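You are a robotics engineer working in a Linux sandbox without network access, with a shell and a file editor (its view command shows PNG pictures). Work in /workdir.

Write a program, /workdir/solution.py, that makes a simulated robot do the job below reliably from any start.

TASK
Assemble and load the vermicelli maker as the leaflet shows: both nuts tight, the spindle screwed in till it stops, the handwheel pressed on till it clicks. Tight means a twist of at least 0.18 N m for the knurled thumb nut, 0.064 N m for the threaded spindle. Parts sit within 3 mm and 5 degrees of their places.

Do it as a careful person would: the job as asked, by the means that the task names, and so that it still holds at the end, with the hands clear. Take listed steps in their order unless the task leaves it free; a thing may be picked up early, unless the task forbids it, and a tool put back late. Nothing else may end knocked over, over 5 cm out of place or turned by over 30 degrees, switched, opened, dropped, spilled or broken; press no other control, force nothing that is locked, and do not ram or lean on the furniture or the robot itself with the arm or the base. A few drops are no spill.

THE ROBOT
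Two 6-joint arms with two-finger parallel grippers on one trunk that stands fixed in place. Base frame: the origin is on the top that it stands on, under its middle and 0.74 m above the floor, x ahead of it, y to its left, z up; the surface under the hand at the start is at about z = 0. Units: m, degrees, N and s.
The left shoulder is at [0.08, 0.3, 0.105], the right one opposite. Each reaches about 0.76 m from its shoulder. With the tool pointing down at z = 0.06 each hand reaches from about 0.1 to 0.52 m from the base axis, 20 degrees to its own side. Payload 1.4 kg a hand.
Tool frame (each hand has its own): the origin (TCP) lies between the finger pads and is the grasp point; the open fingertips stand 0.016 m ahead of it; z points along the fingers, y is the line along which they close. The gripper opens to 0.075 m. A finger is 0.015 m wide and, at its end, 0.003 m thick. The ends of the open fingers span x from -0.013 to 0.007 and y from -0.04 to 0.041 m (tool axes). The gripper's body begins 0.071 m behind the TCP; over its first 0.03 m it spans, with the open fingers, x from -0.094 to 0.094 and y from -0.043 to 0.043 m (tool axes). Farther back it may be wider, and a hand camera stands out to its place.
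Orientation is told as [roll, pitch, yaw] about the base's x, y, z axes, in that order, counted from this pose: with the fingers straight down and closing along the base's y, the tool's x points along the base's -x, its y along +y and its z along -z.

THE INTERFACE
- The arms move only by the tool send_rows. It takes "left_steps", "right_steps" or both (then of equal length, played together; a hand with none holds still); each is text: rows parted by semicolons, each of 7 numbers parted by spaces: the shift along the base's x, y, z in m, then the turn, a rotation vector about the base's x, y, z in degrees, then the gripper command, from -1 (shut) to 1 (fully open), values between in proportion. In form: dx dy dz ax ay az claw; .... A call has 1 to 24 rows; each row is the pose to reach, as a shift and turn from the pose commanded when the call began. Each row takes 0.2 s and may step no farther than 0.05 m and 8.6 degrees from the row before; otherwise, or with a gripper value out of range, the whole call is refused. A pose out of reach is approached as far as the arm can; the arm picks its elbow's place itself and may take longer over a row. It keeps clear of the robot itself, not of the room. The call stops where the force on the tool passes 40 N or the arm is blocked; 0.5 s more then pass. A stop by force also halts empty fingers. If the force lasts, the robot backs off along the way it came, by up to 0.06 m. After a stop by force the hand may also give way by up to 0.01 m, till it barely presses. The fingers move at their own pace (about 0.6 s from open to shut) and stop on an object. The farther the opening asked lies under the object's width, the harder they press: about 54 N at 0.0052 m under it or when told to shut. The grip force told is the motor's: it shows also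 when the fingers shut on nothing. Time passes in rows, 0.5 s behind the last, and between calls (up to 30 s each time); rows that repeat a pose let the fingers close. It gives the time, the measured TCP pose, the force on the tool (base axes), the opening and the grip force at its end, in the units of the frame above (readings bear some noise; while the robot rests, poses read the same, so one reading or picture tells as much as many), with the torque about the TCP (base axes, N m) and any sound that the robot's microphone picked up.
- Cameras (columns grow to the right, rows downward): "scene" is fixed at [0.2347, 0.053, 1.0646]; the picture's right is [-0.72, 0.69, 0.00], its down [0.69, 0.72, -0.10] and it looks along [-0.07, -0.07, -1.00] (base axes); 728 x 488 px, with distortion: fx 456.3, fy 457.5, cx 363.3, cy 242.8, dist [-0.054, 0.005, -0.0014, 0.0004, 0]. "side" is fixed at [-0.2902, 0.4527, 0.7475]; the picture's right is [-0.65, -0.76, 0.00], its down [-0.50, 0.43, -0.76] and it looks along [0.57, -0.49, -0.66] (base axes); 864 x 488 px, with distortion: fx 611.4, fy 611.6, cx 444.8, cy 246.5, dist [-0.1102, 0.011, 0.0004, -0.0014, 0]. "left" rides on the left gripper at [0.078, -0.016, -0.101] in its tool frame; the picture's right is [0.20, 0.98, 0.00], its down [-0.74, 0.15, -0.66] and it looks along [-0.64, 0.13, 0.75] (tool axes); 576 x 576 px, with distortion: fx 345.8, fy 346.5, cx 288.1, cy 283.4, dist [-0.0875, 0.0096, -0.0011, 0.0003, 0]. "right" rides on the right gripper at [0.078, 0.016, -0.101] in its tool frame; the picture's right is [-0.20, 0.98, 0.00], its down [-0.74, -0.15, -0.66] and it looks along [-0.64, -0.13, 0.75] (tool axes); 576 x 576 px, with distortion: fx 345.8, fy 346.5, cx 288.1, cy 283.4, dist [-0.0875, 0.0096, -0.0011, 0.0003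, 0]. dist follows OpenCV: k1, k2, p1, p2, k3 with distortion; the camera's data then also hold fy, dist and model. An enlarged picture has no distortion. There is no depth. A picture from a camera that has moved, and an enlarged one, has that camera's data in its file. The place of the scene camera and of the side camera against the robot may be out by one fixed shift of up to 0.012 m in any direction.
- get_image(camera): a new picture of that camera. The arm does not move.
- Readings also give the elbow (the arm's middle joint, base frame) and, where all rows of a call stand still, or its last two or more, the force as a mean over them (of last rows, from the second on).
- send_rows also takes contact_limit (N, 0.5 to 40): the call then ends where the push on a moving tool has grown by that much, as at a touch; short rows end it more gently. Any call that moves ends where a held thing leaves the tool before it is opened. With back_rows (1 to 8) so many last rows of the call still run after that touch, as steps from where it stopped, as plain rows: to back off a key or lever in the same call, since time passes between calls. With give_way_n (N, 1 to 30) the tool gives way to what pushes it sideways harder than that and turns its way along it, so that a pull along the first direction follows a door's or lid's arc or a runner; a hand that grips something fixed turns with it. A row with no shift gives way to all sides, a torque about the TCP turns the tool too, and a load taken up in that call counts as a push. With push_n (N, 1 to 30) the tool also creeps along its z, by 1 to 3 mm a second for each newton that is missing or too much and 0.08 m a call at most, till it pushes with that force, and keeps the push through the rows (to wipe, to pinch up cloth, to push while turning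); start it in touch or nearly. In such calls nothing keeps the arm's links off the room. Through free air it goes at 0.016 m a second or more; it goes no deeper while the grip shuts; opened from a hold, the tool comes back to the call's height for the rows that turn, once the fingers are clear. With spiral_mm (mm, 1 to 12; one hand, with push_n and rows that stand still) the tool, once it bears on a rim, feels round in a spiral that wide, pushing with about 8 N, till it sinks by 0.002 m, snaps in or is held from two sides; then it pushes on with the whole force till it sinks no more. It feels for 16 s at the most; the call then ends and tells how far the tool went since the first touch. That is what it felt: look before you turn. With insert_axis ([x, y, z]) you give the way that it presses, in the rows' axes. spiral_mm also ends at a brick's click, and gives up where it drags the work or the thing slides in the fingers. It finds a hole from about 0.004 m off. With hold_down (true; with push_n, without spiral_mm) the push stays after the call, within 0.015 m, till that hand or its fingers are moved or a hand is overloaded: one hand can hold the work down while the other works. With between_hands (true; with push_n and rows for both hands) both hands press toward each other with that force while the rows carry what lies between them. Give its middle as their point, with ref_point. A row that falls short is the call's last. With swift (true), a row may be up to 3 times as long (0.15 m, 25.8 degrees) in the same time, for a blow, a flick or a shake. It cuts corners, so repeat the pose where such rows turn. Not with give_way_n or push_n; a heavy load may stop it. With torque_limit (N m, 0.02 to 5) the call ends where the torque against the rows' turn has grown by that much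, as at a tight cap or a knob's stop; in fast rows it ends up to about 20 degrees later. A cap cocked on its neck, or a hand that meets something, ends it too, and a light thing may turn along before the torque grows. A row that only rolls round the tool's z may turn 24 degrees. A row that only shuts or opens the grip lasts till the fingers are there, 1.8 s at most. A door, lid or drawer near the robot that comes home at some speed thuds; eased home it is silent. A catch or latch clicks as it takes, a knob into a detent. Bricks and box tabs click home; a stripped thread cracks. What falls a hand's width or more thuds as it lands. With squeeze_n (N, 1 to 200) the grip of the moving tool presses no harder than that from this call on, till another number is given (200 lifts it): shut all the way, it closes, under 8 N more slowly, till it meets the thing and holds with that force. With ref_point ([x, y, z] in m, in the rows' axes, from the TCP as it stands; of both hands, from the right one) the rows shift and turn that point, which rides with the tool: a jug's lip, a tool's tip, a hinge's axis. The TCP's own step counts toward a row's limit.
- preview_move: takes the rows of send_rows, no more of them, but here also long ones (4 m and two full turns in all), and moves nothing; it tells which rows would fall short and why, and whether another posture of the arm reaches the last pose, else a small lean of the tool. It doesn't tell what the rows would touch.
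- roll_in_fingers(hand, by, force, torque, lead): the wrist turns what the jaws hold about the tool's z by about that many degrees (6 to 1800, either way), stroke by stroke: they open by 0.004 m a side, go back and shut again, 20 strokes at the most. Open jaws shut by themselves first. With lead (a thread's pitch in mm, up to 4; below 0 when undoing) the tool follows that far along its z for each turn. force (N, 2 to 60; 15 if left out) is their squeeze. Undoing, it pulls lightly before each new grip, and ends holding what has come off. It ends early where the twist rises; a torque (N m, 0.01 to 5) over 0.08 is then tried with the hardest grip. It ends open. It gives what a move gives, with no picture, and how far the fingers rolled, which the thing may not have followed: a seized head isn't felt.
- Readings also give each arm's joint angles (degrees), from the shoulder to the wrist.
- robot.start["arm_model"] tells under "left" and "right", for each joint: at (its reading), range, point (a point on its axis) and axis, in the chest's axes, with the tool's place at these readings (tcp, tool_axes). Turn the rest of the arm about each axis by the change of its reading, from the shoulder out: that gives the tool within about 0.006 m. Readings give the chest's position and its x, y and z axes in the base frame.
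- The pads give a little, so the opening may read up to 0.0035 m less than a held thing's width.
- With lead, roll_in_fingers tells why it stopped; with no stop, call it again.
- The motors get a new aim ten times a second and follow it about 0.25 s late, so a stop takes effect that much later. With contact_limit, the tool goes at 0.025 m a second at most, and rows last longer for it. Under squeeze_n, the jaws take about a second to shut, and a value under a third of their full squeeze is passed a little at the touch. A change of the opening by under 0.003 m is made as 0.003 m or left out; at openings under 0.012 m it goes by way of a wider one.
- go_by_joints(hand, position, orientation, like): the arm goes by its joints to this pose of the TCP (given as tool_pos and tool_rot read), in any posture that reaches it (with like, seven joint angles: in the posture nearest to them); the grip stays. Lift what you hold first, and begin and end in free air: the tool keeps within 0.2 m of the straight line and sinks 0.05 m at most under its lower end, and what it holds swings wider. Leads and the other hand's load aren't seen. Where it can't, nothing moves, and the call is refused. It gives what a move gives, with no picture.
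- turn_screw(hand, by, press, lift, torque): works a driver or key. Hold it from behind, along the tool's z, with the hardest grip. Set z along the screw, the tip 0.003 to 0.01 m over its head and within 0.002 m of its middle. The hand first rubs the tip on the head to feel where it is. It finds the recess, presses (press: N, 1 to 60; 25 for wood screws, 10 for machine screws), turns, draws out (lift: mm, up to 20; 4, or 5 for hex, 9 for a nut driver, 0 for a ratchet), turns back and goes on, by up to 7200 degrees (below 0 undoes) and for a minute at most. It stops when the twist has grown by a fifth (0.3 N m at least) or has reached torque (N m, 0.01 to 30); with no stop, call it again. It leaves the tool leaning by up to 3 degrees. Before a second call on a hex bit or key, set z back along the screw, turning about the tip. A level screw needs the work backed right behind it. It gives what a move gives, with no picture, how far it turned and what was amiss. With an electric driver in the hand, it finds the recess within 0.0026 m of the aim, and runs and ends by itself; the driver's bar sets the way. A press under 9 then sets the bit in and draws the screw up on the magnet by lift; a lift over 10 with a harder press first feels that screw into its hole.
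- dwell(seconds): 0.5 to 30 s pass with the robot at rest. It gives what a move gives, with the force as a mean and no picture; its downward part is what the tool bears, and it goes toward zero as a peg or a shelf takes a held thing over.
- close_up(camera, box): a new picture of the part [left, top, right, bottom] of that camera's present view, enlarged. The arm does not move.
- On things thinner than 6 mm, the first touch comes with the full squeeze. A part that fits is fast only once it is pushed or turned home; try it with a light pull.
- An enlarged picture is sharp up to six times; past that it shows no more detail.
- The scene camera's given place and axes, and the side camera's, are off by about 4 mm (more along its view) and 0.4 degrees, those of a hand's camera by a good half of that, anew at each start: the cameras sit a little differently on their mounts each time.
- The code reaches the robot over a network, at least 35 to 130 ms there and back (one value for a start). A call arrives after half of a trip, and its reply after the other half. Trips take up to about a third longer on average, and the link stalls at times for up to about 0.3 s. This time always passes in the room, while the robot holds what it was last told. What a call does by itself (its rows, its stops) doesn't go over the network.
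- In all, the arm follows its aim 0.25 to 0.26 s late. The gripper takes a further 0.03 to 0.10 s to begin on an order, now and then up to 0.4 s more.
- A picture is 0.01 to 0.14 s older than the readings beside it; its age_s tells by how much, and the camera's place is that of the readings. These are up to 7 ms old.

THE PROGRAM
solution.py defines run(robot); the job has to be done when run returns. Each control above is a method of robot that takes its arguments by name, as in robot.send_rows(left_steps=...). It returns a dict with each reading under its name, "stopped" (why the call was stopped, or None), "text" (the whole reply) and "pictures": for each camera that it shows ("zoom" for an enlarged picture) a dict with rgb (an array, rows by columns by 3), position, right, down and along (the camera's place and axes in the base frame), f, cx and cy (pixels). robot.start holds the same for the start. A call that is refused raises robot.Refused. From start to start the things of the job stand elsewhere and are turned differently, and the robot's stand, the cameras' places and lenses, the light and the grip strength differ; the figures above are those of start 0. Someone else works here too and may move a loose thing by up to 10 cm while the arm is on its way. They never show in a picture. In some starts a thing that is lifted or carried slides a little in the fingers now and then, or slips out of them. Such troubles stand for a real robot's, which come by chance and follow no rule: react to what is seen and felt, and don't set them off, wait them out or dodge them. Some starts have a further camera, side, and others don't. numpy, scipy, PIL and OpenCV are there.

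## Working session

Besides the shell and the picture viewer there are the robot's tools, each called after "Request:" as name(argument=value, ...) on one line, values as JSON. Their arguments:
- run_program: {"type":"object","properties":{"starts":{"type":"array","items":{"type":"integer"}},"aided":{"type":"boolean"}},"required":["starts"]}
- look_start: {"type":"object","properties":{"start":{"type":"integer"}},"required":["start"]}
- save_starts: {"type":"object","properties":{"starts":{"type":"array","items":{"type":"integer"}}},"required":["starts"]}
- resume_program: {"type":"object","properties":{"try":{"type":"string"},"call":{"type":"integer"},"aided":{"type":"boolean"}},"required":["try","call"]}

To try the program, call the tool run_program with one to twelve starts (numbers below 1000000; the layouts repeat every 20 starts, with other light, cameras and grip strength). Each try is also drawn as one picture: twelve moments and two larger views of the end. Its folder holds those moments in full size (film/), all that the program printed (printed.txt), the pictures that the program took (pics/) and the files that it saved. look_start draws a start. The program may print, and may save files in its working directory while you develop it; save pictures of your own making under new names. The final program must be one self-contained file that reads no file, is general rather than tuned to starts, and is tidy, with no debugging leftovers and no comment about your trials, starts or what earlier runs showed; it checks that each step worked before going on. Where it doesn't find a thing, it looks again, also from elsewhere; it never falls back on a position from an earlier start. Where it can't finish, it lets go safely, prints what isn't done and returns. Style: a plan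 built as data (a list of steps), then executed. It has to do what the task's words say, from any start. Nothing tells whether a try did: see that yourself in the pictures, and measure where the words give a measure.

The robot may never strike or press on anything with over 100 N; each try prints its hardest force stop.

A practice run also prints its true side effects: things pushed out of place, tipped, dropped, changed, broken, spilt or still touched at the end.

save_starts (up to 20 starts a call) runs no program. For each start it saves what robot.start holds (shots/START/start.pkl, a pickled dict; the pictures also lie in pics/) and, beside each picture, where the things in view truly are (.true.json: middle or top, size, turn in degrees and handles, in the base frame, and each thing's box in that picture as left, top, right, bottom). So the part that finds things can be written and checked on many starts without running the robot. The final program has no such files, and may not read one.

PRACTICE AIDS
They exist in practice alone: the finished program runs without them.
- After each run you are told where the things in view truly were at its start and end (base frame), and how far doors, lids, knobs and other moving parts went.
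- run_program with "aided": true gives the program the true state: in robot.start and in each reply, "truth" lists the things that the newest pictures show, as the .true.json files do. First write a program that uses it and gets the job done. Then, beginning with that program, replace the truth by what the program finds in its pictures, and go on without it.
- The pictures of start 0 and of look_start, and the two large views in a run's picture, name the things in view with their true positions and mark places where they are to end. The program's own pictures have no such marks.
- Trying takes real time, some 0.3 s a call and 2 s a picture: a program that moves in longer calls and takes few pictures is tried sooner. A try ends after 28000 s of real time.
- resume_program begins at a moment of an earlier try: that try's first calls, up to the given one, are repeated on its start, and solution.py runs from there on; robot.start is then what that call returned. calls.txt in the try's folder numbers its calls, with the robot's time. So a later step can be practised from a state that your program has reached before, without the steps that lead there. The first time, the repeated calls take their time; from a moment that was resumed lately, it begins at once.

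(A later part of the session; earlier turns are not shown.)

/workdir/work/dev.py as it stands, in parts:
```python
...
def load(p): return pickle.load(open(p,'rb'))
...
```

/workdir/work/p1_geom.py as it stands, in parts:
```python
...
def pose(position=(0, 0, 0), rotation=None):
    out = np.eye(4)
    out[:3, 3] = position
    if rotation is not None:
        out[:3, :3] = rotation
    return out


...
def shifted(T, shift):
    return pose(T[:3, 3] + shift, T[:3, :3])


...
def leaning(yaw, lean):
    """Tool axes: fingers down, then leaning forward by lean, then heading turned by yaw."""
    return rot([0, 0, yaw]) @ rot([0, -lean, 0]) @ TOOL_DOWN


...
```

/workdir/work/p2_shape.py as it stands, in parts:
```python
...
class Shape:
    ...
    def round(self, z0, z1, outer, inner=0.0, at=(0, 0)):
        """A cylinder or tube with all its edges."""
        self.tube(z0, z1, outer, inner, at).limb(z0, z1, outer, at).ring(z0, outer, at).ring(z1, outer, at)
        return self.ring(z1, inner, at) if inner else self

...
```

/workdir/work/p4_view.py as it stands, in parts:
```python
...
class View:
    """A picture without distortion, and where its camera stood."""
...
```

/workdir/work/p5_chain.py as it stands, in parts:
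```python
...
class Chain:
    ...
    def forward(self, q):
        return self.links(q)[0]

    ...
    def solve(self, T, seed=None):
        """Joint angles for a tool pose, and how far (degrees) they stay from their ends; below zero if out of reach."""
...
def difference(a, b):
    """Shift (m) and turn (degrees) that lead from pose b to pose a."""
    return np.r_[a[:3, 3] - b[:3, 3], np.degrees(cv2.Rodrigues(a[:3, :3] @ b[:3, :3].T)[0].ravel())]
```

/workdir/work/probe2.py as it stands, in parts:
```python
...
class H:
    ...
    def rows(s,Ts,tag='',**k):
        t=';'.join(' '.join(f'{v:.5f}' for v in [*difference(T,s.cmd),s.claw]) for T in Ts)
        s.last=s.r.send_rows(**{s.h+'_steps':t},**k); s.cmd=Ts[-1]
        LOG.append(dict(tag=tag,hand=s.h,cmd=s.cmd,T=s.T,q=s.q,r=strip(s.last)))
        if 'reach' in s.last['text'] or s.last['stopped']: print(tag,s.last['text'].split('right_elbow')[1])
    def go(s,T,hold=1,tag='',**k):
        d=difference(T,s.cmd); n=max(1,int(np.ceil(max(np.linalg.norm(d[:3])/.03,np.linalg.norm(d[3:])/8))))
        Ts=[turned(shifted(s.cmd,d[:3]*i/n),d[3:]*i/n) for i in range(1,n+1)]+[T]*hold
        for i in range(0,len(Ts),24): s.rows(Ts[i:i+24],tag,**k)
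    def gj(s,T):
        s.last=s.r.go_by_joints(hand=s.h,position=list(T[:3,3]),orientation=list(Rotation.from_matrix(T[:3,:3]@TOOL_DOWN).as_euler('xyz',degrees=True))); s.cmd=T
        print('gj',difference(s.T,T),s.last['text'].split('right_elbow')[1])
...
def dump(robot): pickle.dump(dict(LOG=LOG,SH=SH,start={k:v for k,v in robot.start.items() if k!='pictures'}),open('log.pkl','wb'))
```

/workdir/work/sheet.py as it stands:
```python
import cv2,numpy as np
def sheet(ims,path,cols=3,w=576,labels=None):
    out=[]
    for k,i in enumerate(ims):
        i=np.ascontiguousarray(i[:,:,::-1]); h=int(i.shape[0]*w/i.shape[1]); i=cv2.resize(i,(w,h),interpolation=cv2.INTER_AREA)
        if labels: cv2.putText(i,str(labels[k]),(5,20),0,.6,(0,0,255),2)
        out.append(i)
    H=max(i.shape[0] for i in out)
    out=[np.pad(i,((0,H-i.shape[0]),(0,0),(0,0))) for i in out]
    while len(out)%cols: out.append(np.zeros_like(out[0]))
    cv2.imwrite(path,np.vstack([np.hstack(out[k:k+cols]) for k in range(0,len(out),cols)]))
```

Request:
run_program(starts=[13], aided=true)

```text
start 13: the program crashed; ended at 78 s after 60 calls; force stops 0; side effects: none; picture: runs/006_start13/film.png
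truly, at the start (base frame, m): brass noodle die middle [0.285, 0.193, 0.017], turned -141.0 degrees; press barrel middle [0.371, 0.146, 0.042], turned 2.0 degrees; roll of rice dough middle [0.255, 0.313, 0.037], turned 87.0 degrees; press piston middle [0.468, 0.151, 0.02], turned -11.0 degrees; press crossbar middle [0.465, -0.225, 0.024], turned -90.0 degrees; knurled thumb nut middle [0.275, -0.187, 0.016], turned -128.0 degrees; knurled thumb nut middle [0.289, -0.246, 0.016], turned -60.0 degrees; threaded spindle middle [0.37, -0.3, 0.055], turned -90.0 degrees; press handwheel middle [0.383, -0.17, 0.021], turned -78.0 degrees; spindle board middle [0.375, -0.225, 0.019], turned -90.0 degrees; barrel board middle [0.375, 0.215, 0.004], turned -90.0 degrees; pink napkin middle [0.433, 0.448, 0.019], its own corners [[0.414, 0.392, 0.001], [0.327, 0.424, 0.017], [0.383, 0.493, 0.001], [0.559, 0.398, 0.006]], 26% lying open; yellow t-shirt middle [0.441, -0.467, 0.032], its own corners (two of the hem, then the upper outer ends) [[0.339, -0.494, 0.002], [0.428, -0.509, 0.001], [0.514, -0.539, 0.003], [0.403, -0.374, 0.001]], the middle of its top edge [0.537, -0.433, 0.009], 23% lying open; vermicelli maker stand middle [0.31, -0.005, 0.082], turned -90.0 degrees; vermicelli maker leaflet middle [0.638, -0.005, 0.133], turned -90.0 degrees
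truly, at the end (base frame, m): brass noodle die middle [0.285, 0.193, 0.017], turned -141.0 degrees; press barrel middle [0.371, 0.146, 0.042], turned 2.0 degrees; roll of rice dough middle [0.255, 0.313, 0.037], turned 87.0 degrees; press piston middle [0.468, 0.151, 0.02], turned -11.0 degrees; press crossbar middle [0.465, -0.225, 0.024], turned -90.0 degrees; knurled thumb nut middle [0.275, -0.187, 0.016], turned -128.0 degrees; knurled thumb nut middle [0.289, -0.246, 0.016], turned -60.0 degrees; threaded spindle middle [0.37, -0.3, 0.055], turned -90.0 degrees; press handwheel middle [0.383, -0.17, 0.021], turned -78.0 degrees; vermicelli maker stand middle [0.31, -0.005, 0.082], turned -90.0 degrees; spindle board middle [0.375, -0.225, 0.019], turned -90.0 degrees; barrel board middle [0.375, 0.215, 0.004], turned -90.0 degrees; pink napkin middle [0.433, 0.448, 0.019], its own corners [[0.414, 0.392, 0.001], [0.327, 0.424, 0.017], [0.383, 0.493, 0.001], [0.559, 0.398, 0.006]], 26% lying open; vermicelli maker leaflet middle [0.638, -0.005, 0.133], turned -90.0 degrees
gj [ 0.0022  0.0003  0.0019  0.344  -0.3021 -0.4991] : [-0.0789, -0.3, 0.3149]
chest position: [-0.0001, -0.0, 0.1048]
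chest axes: [[1.0, -0.0001, 0.0], [0.0001, 1.0, 0.0], [0.0, 0.0, 1.0]]
gj [ 0.0025 -0.0005  0.003  -0.2587 -0.5002 -0.0511] : [-0.0801, -0.3, 0.3149]
chest position: [-0.0001, -0.0, 0.1048]
chest axes: [[1.0, 0.0, 0.0], [0.0, 1.0, 0.0], [0.0, 0.0, 1.0]]
none mean [0.44 0.35 0.   0.01 0.02 0.17] sd [1.6  1.58 2.33 0.19 0.16 0.27]
a mean [-0.2   0.02 -0.97 -0.15  0.14  0.07] sd [0.5  0.19 0.71 0.12 0.12 0.1 ]
Traceback (most recent call last):
  File "solution.py", line 183, in run
    T=shifted(T0,rng.uniform(-.01,.01,3)); R.go(T,hold=0); dither(R.ch.solve(T)[0],amp,n,rep); E.append(difference(R.T,T))
                                                           ~~~~~~^^^^^^^^^^^^^^^^^^^^^^^^^^^^
  File "solution.py", line 179, in dither
    R.rows(Ts+[R.ch.forward(q)],'d')
    ~~~~~~^^^^^^^^^^^^^^^^^^^^^^^^^^
  File "solution.py", line 147, in rows
    s.last=s.r.send_rows(**{s.h+'_steps':t},**k); s.cmd=Ts[-1]
           ~~~~~~~~~~~~~^^^^^^^^^^^^^^^^^^^^^^^^
Refused: row 2 steps farther than a row can; nothing moved
```

```bash
cd /workdir/work; ls ../runs/006_start13/pics; cat > t_g3.py <<'EOF'
from dev import *
fs=sorted(glob.glob('../runs/006_start13/pics/0*_left.png'))[1:]
ims=[]
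for f,yaw in zip(fs,(0,90,90)):
    p=json.load(open(f[:-3]+'json')); p['rgb']=cv2.imread(f)[:,:,::-1]; v=View(p)
    T=pose([.17,-.1,.15],leaning(yaw,0)); im=(255*(v.rgb/255.)**.55).astype(np.uint8)
    ims.append(im[::-1,::-1])
sheet(ims,'a.png',cols=3)
EOF
python3 t_g3.py
cat p1_geom.py p5_chain.py probe2.py - > ../solution.py <<'EOF'
def run(robot):
    R=H(robot,'right'); L=H(robot,'left')
    rng=np.random.default_rng(1)
    for A,sg in((R,-1),):
        A.go(pose([.36,.3*sg,.2],leaning(0,25))); A.gj(pose([.2,.3*sg,.24],leaning(0,30)))
    T0=pose([.27,-.08,.24],leaning(30,35)); R.go(T0)
    W=np.array([.4,.5,.5,.7,.6,.5])
    def dither(q,amp,n,rep,sg,end):
        Ts=[]
        for k in range(n): Ts+=[R.ch.forward(q+W*sg*(amp+(end-amp)*k/n)*(-1)**k)]*rep
        R.rows(Ts+[R.ch.forward(q)],'d')
    for name,amp,n,rep,sg,end in [('a',2,10,1,[1,1,1,1,1,1],0),('a',2,20,1,[1,1,1,1,1,1],.5),('b',2,10,1,[1,1,-1,1,1,1],0),('b',2,20,1,[1,1,-1,1,1,1],.5),('c',2,20,1,[1,1,-1,-1,1,1],.5),('d',1.5,10,2,[1,1,-1,1,1,1],.3),('e',3,20,1,[1,1,-1,1,1,1],.5),('f',1.3,20,1,[1,1,-1,1,1,1],.5)]:
        E=[];Q=[]
        for k in range(12):
            T=shifted(T0,rng.uniform(-.01,.01,3)); R.go(T,hold=0); q=R.ch.solve(T)[0]; dither(q,amp,n,rep,np.array(sg),end); E.append(difference(R.T,T)); Q.append(R.ch.solve(R.T)[0]-q)
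        E=np.array(E); print(name,amp,n,'mean',(E.mean(0)*1e3)[:3].round(2),'sd',(E.std(0)*[1e3,1e3,1e3,1,1,1]).round(2),np.std(Q,0).round(2))
    for name,amp,n in [('ramp',2,4),('ramp slow',2,10)]:
        E=[]
        for k in range(10):
            T=shifted(T0,rng.uniform(-.01,.01,3)); q=R.ch.solve(T)[0]; sg=np.array([1,1,-1,1,1,1])
            R.rows([R.ch.forward(q-sg*W*amp*2)]*2+[R.ch.forward(q-sg*W*amp*2*(1-i/n)) for i in range(1,n+1)]); E.append(difference(R.T,T))
        E=np.array(E); print(name,'mean',(E.mean(0)*[1e3,1e3,1e3,1,1,1]).round(2),'sd',(E.std(0)*[1e3,1e3,1e3,1,1,1]).round(2))
    dump(robot)
EOF
```

```text
000_left.json
000_left.png
000_right.json
000_right.png
000_scene.json
000_scene.png
000_side.json
000_side.png
011_left.json
011_left.png
012_right.json
012_right.png
014_left.json
014_left.png
015_right.json
015_right.png
018_left.json
018_left.png
019_right.json
019_right.png
```

Request:
run_program(starts=[13], aided=true)

```text
start 13: the program ran to its end; ended at 536 s after 215 calls; force stops 0; side effects: none; picture: runs/007_start13/film.png
truly, at the start (base frame, m): brass noodle die middle [0.285, 0.193, 0.017], turned -141.0 degrees; press barrel middle [0.371, 0.146, 0.042], turned 2.0 degrees; roll of rice dough middle [0.255, 0.313, 0.037], turned 87.0 degrees; press piston middle [0.468, 0.151, 0.02], turned -11.0 degrees; press crossbar middle [0.465, -0.225, 0.024], turned -90.0 degrees; knurled thumb nut middle [0.275, -0.187, 0.016], turned -128.0 degrees; knurled thumb nut middle [0.289, -0.246, 0.016], turned -60.0 degrees; threaded spindle middle [0.37, -0.3, 0.055], turned -90.0 degrees; press handwheel middle [0.383, -0.17, 0.021], turned -78.0 degrees; spindle board middle [0.375, -0.225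, 0.019], turned -90.0 degrees; barrel board middle [0.375, 0.215, 0.004], turned -90.0 degrees; pink napkin middle [0.433, 0.448, 0.019], its own corners [[0.414, 0.392, 0.001], [0.327, 0.424, 0.017], [0.383, 0.493, 0.001], [0.559, 0.398, 0.006]], 26% lying open; yellow t-shirt middle [0.441, -0.467, 0.032], its own corners (two of the hem, then the upper outer ends) [[0.339, -0.494, 0.002], [0.428, -0.509, 0.001], [0.514, -0.539, 0.003], [0.403, -0.374, 0.001]], the middle of its top edge [0.537, -0.433, 0.009], 23% lying open; vermicelli maker stand middle [0.31, -0.005, 0.082], turned -90.0 degrees; vermicelli maker leaflet middle [0.638, -0.005, 0.133], turned -90.0 degrees
truly, at the end (base frame, m): brass noodle die middle [0.285, 0.193, 0.017], turned -141.0 degrees; press barrel middle [0.371, 0.146, 0.042], turned 2.0 degrees; roll of rice dough middle [0.255, 0.313, 0.037], turned 87.0 degrees; press piston middle [0.468, 0.151, 0.02], turned -11.0 degrees; press crossbar middle [0.465, -0.225, 0.024], turned -90.0 degrees; knurled thumb nut middle [0.275, -0.187, 0.016], turned -128.0 degrees; knurled thumb nut middle [0.289, -0.246, 0.016], turned -60.0 degrees; threaded spindle middle [0.37, -0.3, 0.055], turned -90.0 degrees; press handwheel middle [0.383, -0.17, 0.021], turned -78.0 degrees; barrel board middle [0.375, 0.215, 0.004], turned -90.0 degrees; pink napkin middle [0.433, 0.448, 0.019], its own corners [[0.414, 0.392, 0.001], [0.327, 0.424, 0.017], [0.383, 0.493, 0.001], [0.559, 0.398, 0.006]], 26% lying open; vermicelli maker stand middle [0.31, -0.005, 0.082], turned -90.0 degrees; spindle board middle [0.375, -0.225, 0.019], turned -90.0 degrees; vermicelli maker leaflet middle [0.638, -0.005, 0.133], turned -90.0 degrees
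gj [ 0.0022  0.0003  0.0019  0.344  -0.3021 -0.4991] : [-0.0789, -0.3, 0.3149]
chest position: [-0.0001, -0.0, 0.1048]
chest axes: [[1.0, -0.0001, 0.0], [0.0001, 1.0, 0.0], [0.0, 0.0, 1.0]]
a 2 10 mean [-0.37 -0.12 -1.19] sd [0.39 0.38 0.56 0.09 0.08 0.09] [0.08 0.09 0.15 0.1  0.08 0.1 ]
a 2 20 mean [-0.06  0.1  -0.68] sd [0.48 0.27 0.36 0.09 0.11 0.09] [0.08 0.05 0.08 0.11 0.1  0.1 ]
b 2 10 mean [-0.39  0.07 -0.92] sd [0.28 0.39 0.49 0.1  0.08 0.06] [0.09 0.08 0.15 0.14 0.09 0.07]
b 2 20 mean [-0.12 -0.09 -0.66] sd [0.26 0.2  0.27 0.04 0.06 0.09] [0.06 0.04 0.08 0.06 0.1  0.09]
c 2 20 mean [-0.   -0.1  -0.91] sd [0.31 0.46 0.41 0.14 0.09 0.05] [0.06 0.1  0.12 0.13 0.11 0.08]
d 1.5 10 mean [ 0.01  0.04 -0.55] sd [0.38 0.45 0.33 0.11 0.09 0.09] [0.07 0.08 0.09 0.11 0.08 0.07]
e 3 20 mean [ 0.07 -0.22 -0.75] sd [0.32 0.21 0.3  0.08 0.07 0.08] [0.05 0.08 0.09 0.09 0.08 0.08]
f 1.3 20 mean [-0.05  0.19 -0.5 ] sd [0.35 0.34 0.62 0.07 0.11 0.11] [0.08 0.08 0.13 0.1  0.13 0.11]
ramp mean [-0.04 -0.7  -1.22  0.29 -0.02  0.43] sd [0.28 0.31 0.31 0.1  0.15 0.12]
ramp slow mean [ 0.21 -0.48 -1.06  0.26 -0.03  0.54] sd [0.36 0.37 0.42 0.08 0.13 0.1 ]
```

View /workdir/work/a.png

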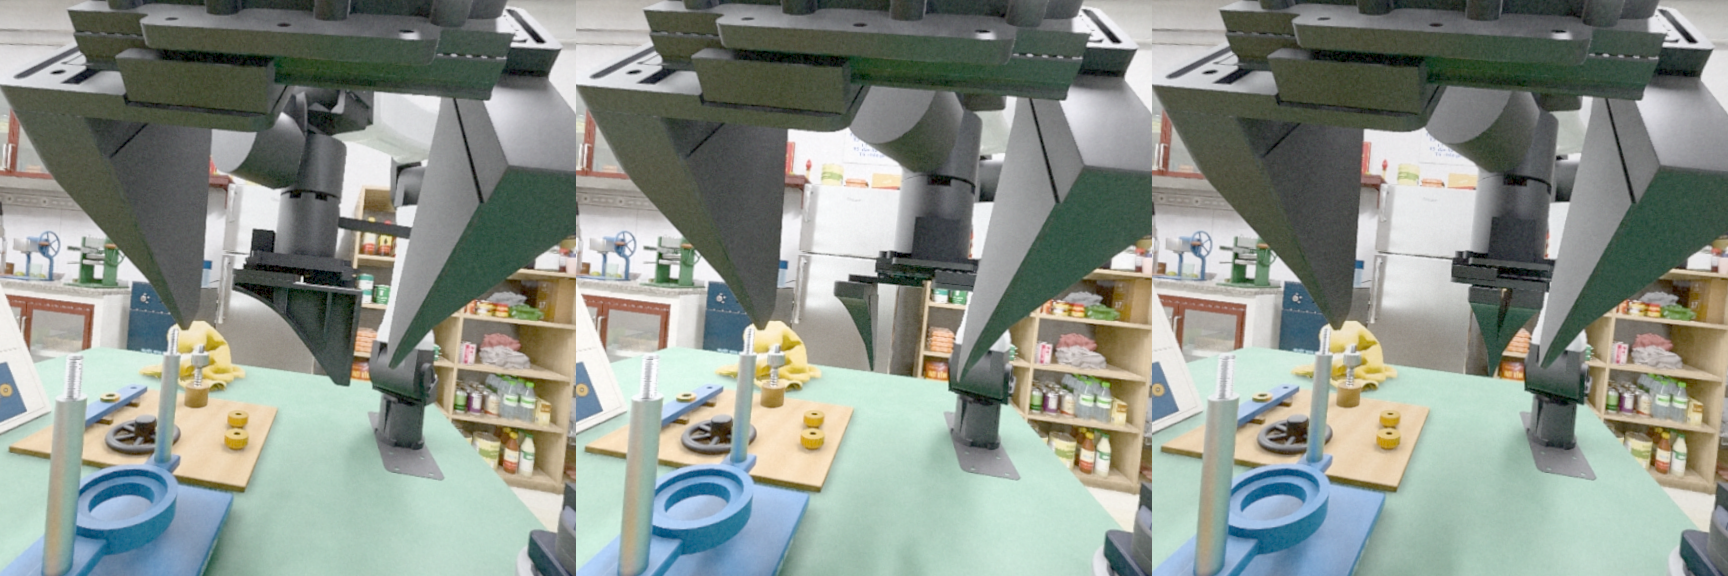

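```bash
cd /workdir; ls; ls work; cat work/p1_geom.py work/p2_shape.py
```

```text
pics
runs
shots
solution.py
start0
work
a.png
all.txt
b.png
c.png
cal.pkl
d.png
dev.py
e.png
kin.py
m0.png
m12.png
m16.png
m4.png
m8.png
mont.py
p1_geom.py
p2_shape.py
p4_view.py
p5_chain.py
probe2.py
probe_lib.py
sheet.py
t_cal.py
t_g3.py
t_grip.py
t_grip2.py
t_parts.py
t_stand.py
z1.png
z2.png
import itertools

import cv2
import numpy as np
from scipy.spatial import ConvexHull
from scipy.spatial.transform import Rotation

UP = np.array([0.0, 0.0, 1.0])
TOOL_DOWN = np.diag([-1.0, 1.0, -1.0])


# ---------------------------------------------------------------- poses

def unit(v):
    v = np.asarray(v, float)
    return v / max(np.linalg.norm(v), 1e-12)


def rot(vector):
    """Rotation matrix of a rotation vector in degrees."""
    return cv2.Rodrigues(np.radians(np.asarray(vector, float)))[0]


def rotvec(matrix):
    return Rotation.from_matrix(matrix[:3, :3]).as_rotvec(degrees=True)


def pose(position=(0, 0, 0), rotation=None):
    out = np.eye(4)
    out[:3, 3] = position
    if rotation is not None:
        out[:3, :3] = rotation
    return out


def inv(T):
    return pose(-T[:3, :3].T @ T[:3, 3], T[:3, :3].T)


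def apply(T, points):
    return np.asarray(points, float) @ T[:3, :3].T + T[:3, 3]


def shifted(T, shift):
    return pose(T[:3, 3] + shift, T[:3, :3])


def turned(T, vector, about=None):
    """T turned by a rotation vector (degrees, outer axes) about a point, by default its own origin."""
    about = T[:3, 3] if about is None else np.asarray(about, float)
    R = rot(vector)
    return pose(about + R @ (T[:3, 3] - about), R @ T[:3, :3])


def swing(a, b):
    """The shortest rotation vector (degrees) that takes direction a to direction b."""
    axis = np.cross(a, b)
    return unit(axis) * np.degrees(np.arctan2(np.linalg.norm(axis), np.dot(a, b)))


def angle(a, b):
    return np.degrees(np.arctan2(np.linalg.norm(np.cross(a, b)), np.dot(a, b)))


def upright(position, axis=UP):
    return pose(position, rot(swing(UP, unit(axis))))


def leaning(yaw, lean):
    """Tool axes: fingers down, then leaning forward by lean, then heading turned by yaw."""
    return rot([0, 0, yaw]) @ rot([0, -lean, 0]) @ TOOL_DOWN


def wrap(degrees, period=360.0):
    return (degrees + period / 2) % period - period / 2


# ---------------------------------------------------------------- shapes

class Shape:
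    """A thing as solids (which hide and collide) and the edges that a camera sees of it. Built in mm."""

    def __init__(self):
        self.tubes, self.hulls = [], []
        self.rings, self.limbs, self.lines, self.hoops = [], [], [], []

    def ring(self, z, r, at=(0, 0)):
        self.rings.append(np.array([*at, z, r]) / 1000)
        return self

    def limb(self, z0, z1, r, at=(0, 0)):
        self.limbs.append(np.array([*at, z0, z1, r]) / 1000)
        return self

    def line(self, a, b):
        self.lines.append(np.array([a, b]) / 1000)
        return self

    def hoop(self, z, radius, thickness):
        self.hoops.append(np.array([z, radius, thickness]) / 1000)
        return self.tube(z - 0.7 * thickness, z + 0.7 * thickness, radius + 0.7 * thickness, radius - 0.7 * thickness)

    def tube(self, z0, z1, outer, inner=0.0, at=(0, 0)):
        self.tubes.append(np.array([*at, z0, z1, outer, inner]) / 1000)
        return self

    def round(self, z0, z1, outer, inner=0.0, at=(0, 0)):
        """A cylinder or tube with all its edges."""
        self.tube(z0, z1, outer, inner, at).limb(z0, z1, outer, at).ring(z0, outer, at).ring(z1, outer, at)
        return self.ring(z1, inner, at) if inner else self

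    def hull(self, corners):
        self.hulls.append(np.unique(ConvexHull(np.array(corners) / 1000).equations.round(7), axis=0))
        return self

    def block(self, low, high, edges=True):
        corners = [np.array(c, float) for c in itertools.product(*zip(low, high))]
        for a, b in itertools.combinations(corners, 2):
            if edges and np.count_nonzero(a != b) == 1:
                self.line(a, b)
        return self.hull(corners)

    def edges(self, eye, step):
        """Points along the edges and outlines as seen from eye, and their directions (own frame)."""
        points, ways = [], []

        def straight(a, b):
            n = int(np.clip(np.linalg.norm(b - a) / step, 2, 60))
            points.append(a + np.outer((np.arange(n) + 0.5) / n, b - a))
            ways.append(np.tile(unit(b - a), (n, 1)))

        def circle(r):
            n = int(np.clip(2 * np.pi * r / step, 12, 96))
            t = np.arange(n) * 2 * np.pi / n
            return np.c_[np.cos(t), np.sin(t), 0 * t], np.c_[-np.sin(t), np.cos(t), 0 * t]

        for x, y, z, r in self.rings:
            out, along = circle(r)
            points.append([x, y, z] + r * out)
            ways.append(along)
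        for x, y, z0, z1, r in self.limbs:
            distance = np.hypot(eye[0] - x, eye[1] - y)
            if distance > 1.15 * r:
                for side in (-1, 1):
                    t = np.arctan2(eye[1] - y, eye[0] - x) + side * np.arccos(r / distance)
                    foot = np.array([x + r * np.cos(t), y + r * np.sin(t), z0])
                    straight(foot, foot + (z1 - z0) * UP)
        for z, radius, r in self.hoops:
            out, along = circle(radius)
            core = z * UP + radius * out
            a, b = np.sum((eye - core) * out, axis=1), eye[2] - z
            for side in (-1, 1):
                t = np.arctan2(b, a) + side * np.arccos(np.clip(r / np.hypot(a, b), 0, 1))
                points.append(core + r * (np.cos(t)[:, None] * out + np.sin(t)[:, None] * UP))
                ways.append(along)
        for a, b in self.lines:
            straight(a, b)
        return np.vstack(points), np.vstack(ways)

    def hides(self, points, eye, grow):
        """Which points the solids, grown by so much, hide from eye (own frame)."""
        ray = eye - points
        hidden = np.zeros(len(points), bool)
        dz = np.where(np.abs(ray[:, 2]) < 1e-9, 1e-9, ray[:, 2])
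        for x, y, z0, z1, outer, inner in self.tubes:
            ta, tb = (z0 - grow - points[:, 2]) / dz, (z1 + grow - points[:, 2]) / dz
            t0, t1 = np.maximum(np.minimum(ta, tb), 0), np.minimum(np.maximum(ta, tb), 1)
            p, d = points[:, :2] - (x, y), ray[:, :2]
            nearest = np.clip(-np.sum(p * d, axis=1) / (np.sum(d * d, axis=1) + 1e-12), t0, t1)
            r0, r1, least = (np.linalg.norm(p + t[:, None] * d, axis=1) for t in (t0, t1, nearest))
            hidden |= (t0 < t1) & (least < outer + grow) & (np.maximum(r0, r1) > (inner - grow if inner else -1))
        for planes in self.hulls:
            height = points @ planes[:, :3].T + planes[:, 3] - grow
            rate = ray @ planes[:, :3].T
            t = -height / np.where(np.abs(rate) < 1e-12, 1e-12, rate)
            t0 = np.where(rate <= -1e-12, t, 0).max(axis=1, initial=0)
            t1 = np.where(rate > -1e-12, t, 1).min(axis=1, initial=1)
            hidden |= t0 < t1
        return hidden

    def distance(self, points):
        """How far each point is from the solids (own frame; below zero inside)."""
        best = np.full(len(points), 1.0)
        for x, y, z0, z1, outer, inner in self.tubes:
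            r = np.hypot(points[:, 0] - x, points[:, 1] - y)
            dr = np.maximum(r - outer, inner - r if inner else -1.0)
            dz = np.maximum(z0 - points[:, 2], points[:, 2] - z1)
            best = np.minimum(best, np.hypot(np.maximum(dr, 0), np.maximum(dz, 0)) + np.minimum(np.maximum(dr, dz), 0))
        for planes in self.hulls:
            best = np.minimum(best, (points @ planes[:, :3].T + planes[:, 3]).max(axis=1))
        return best
```

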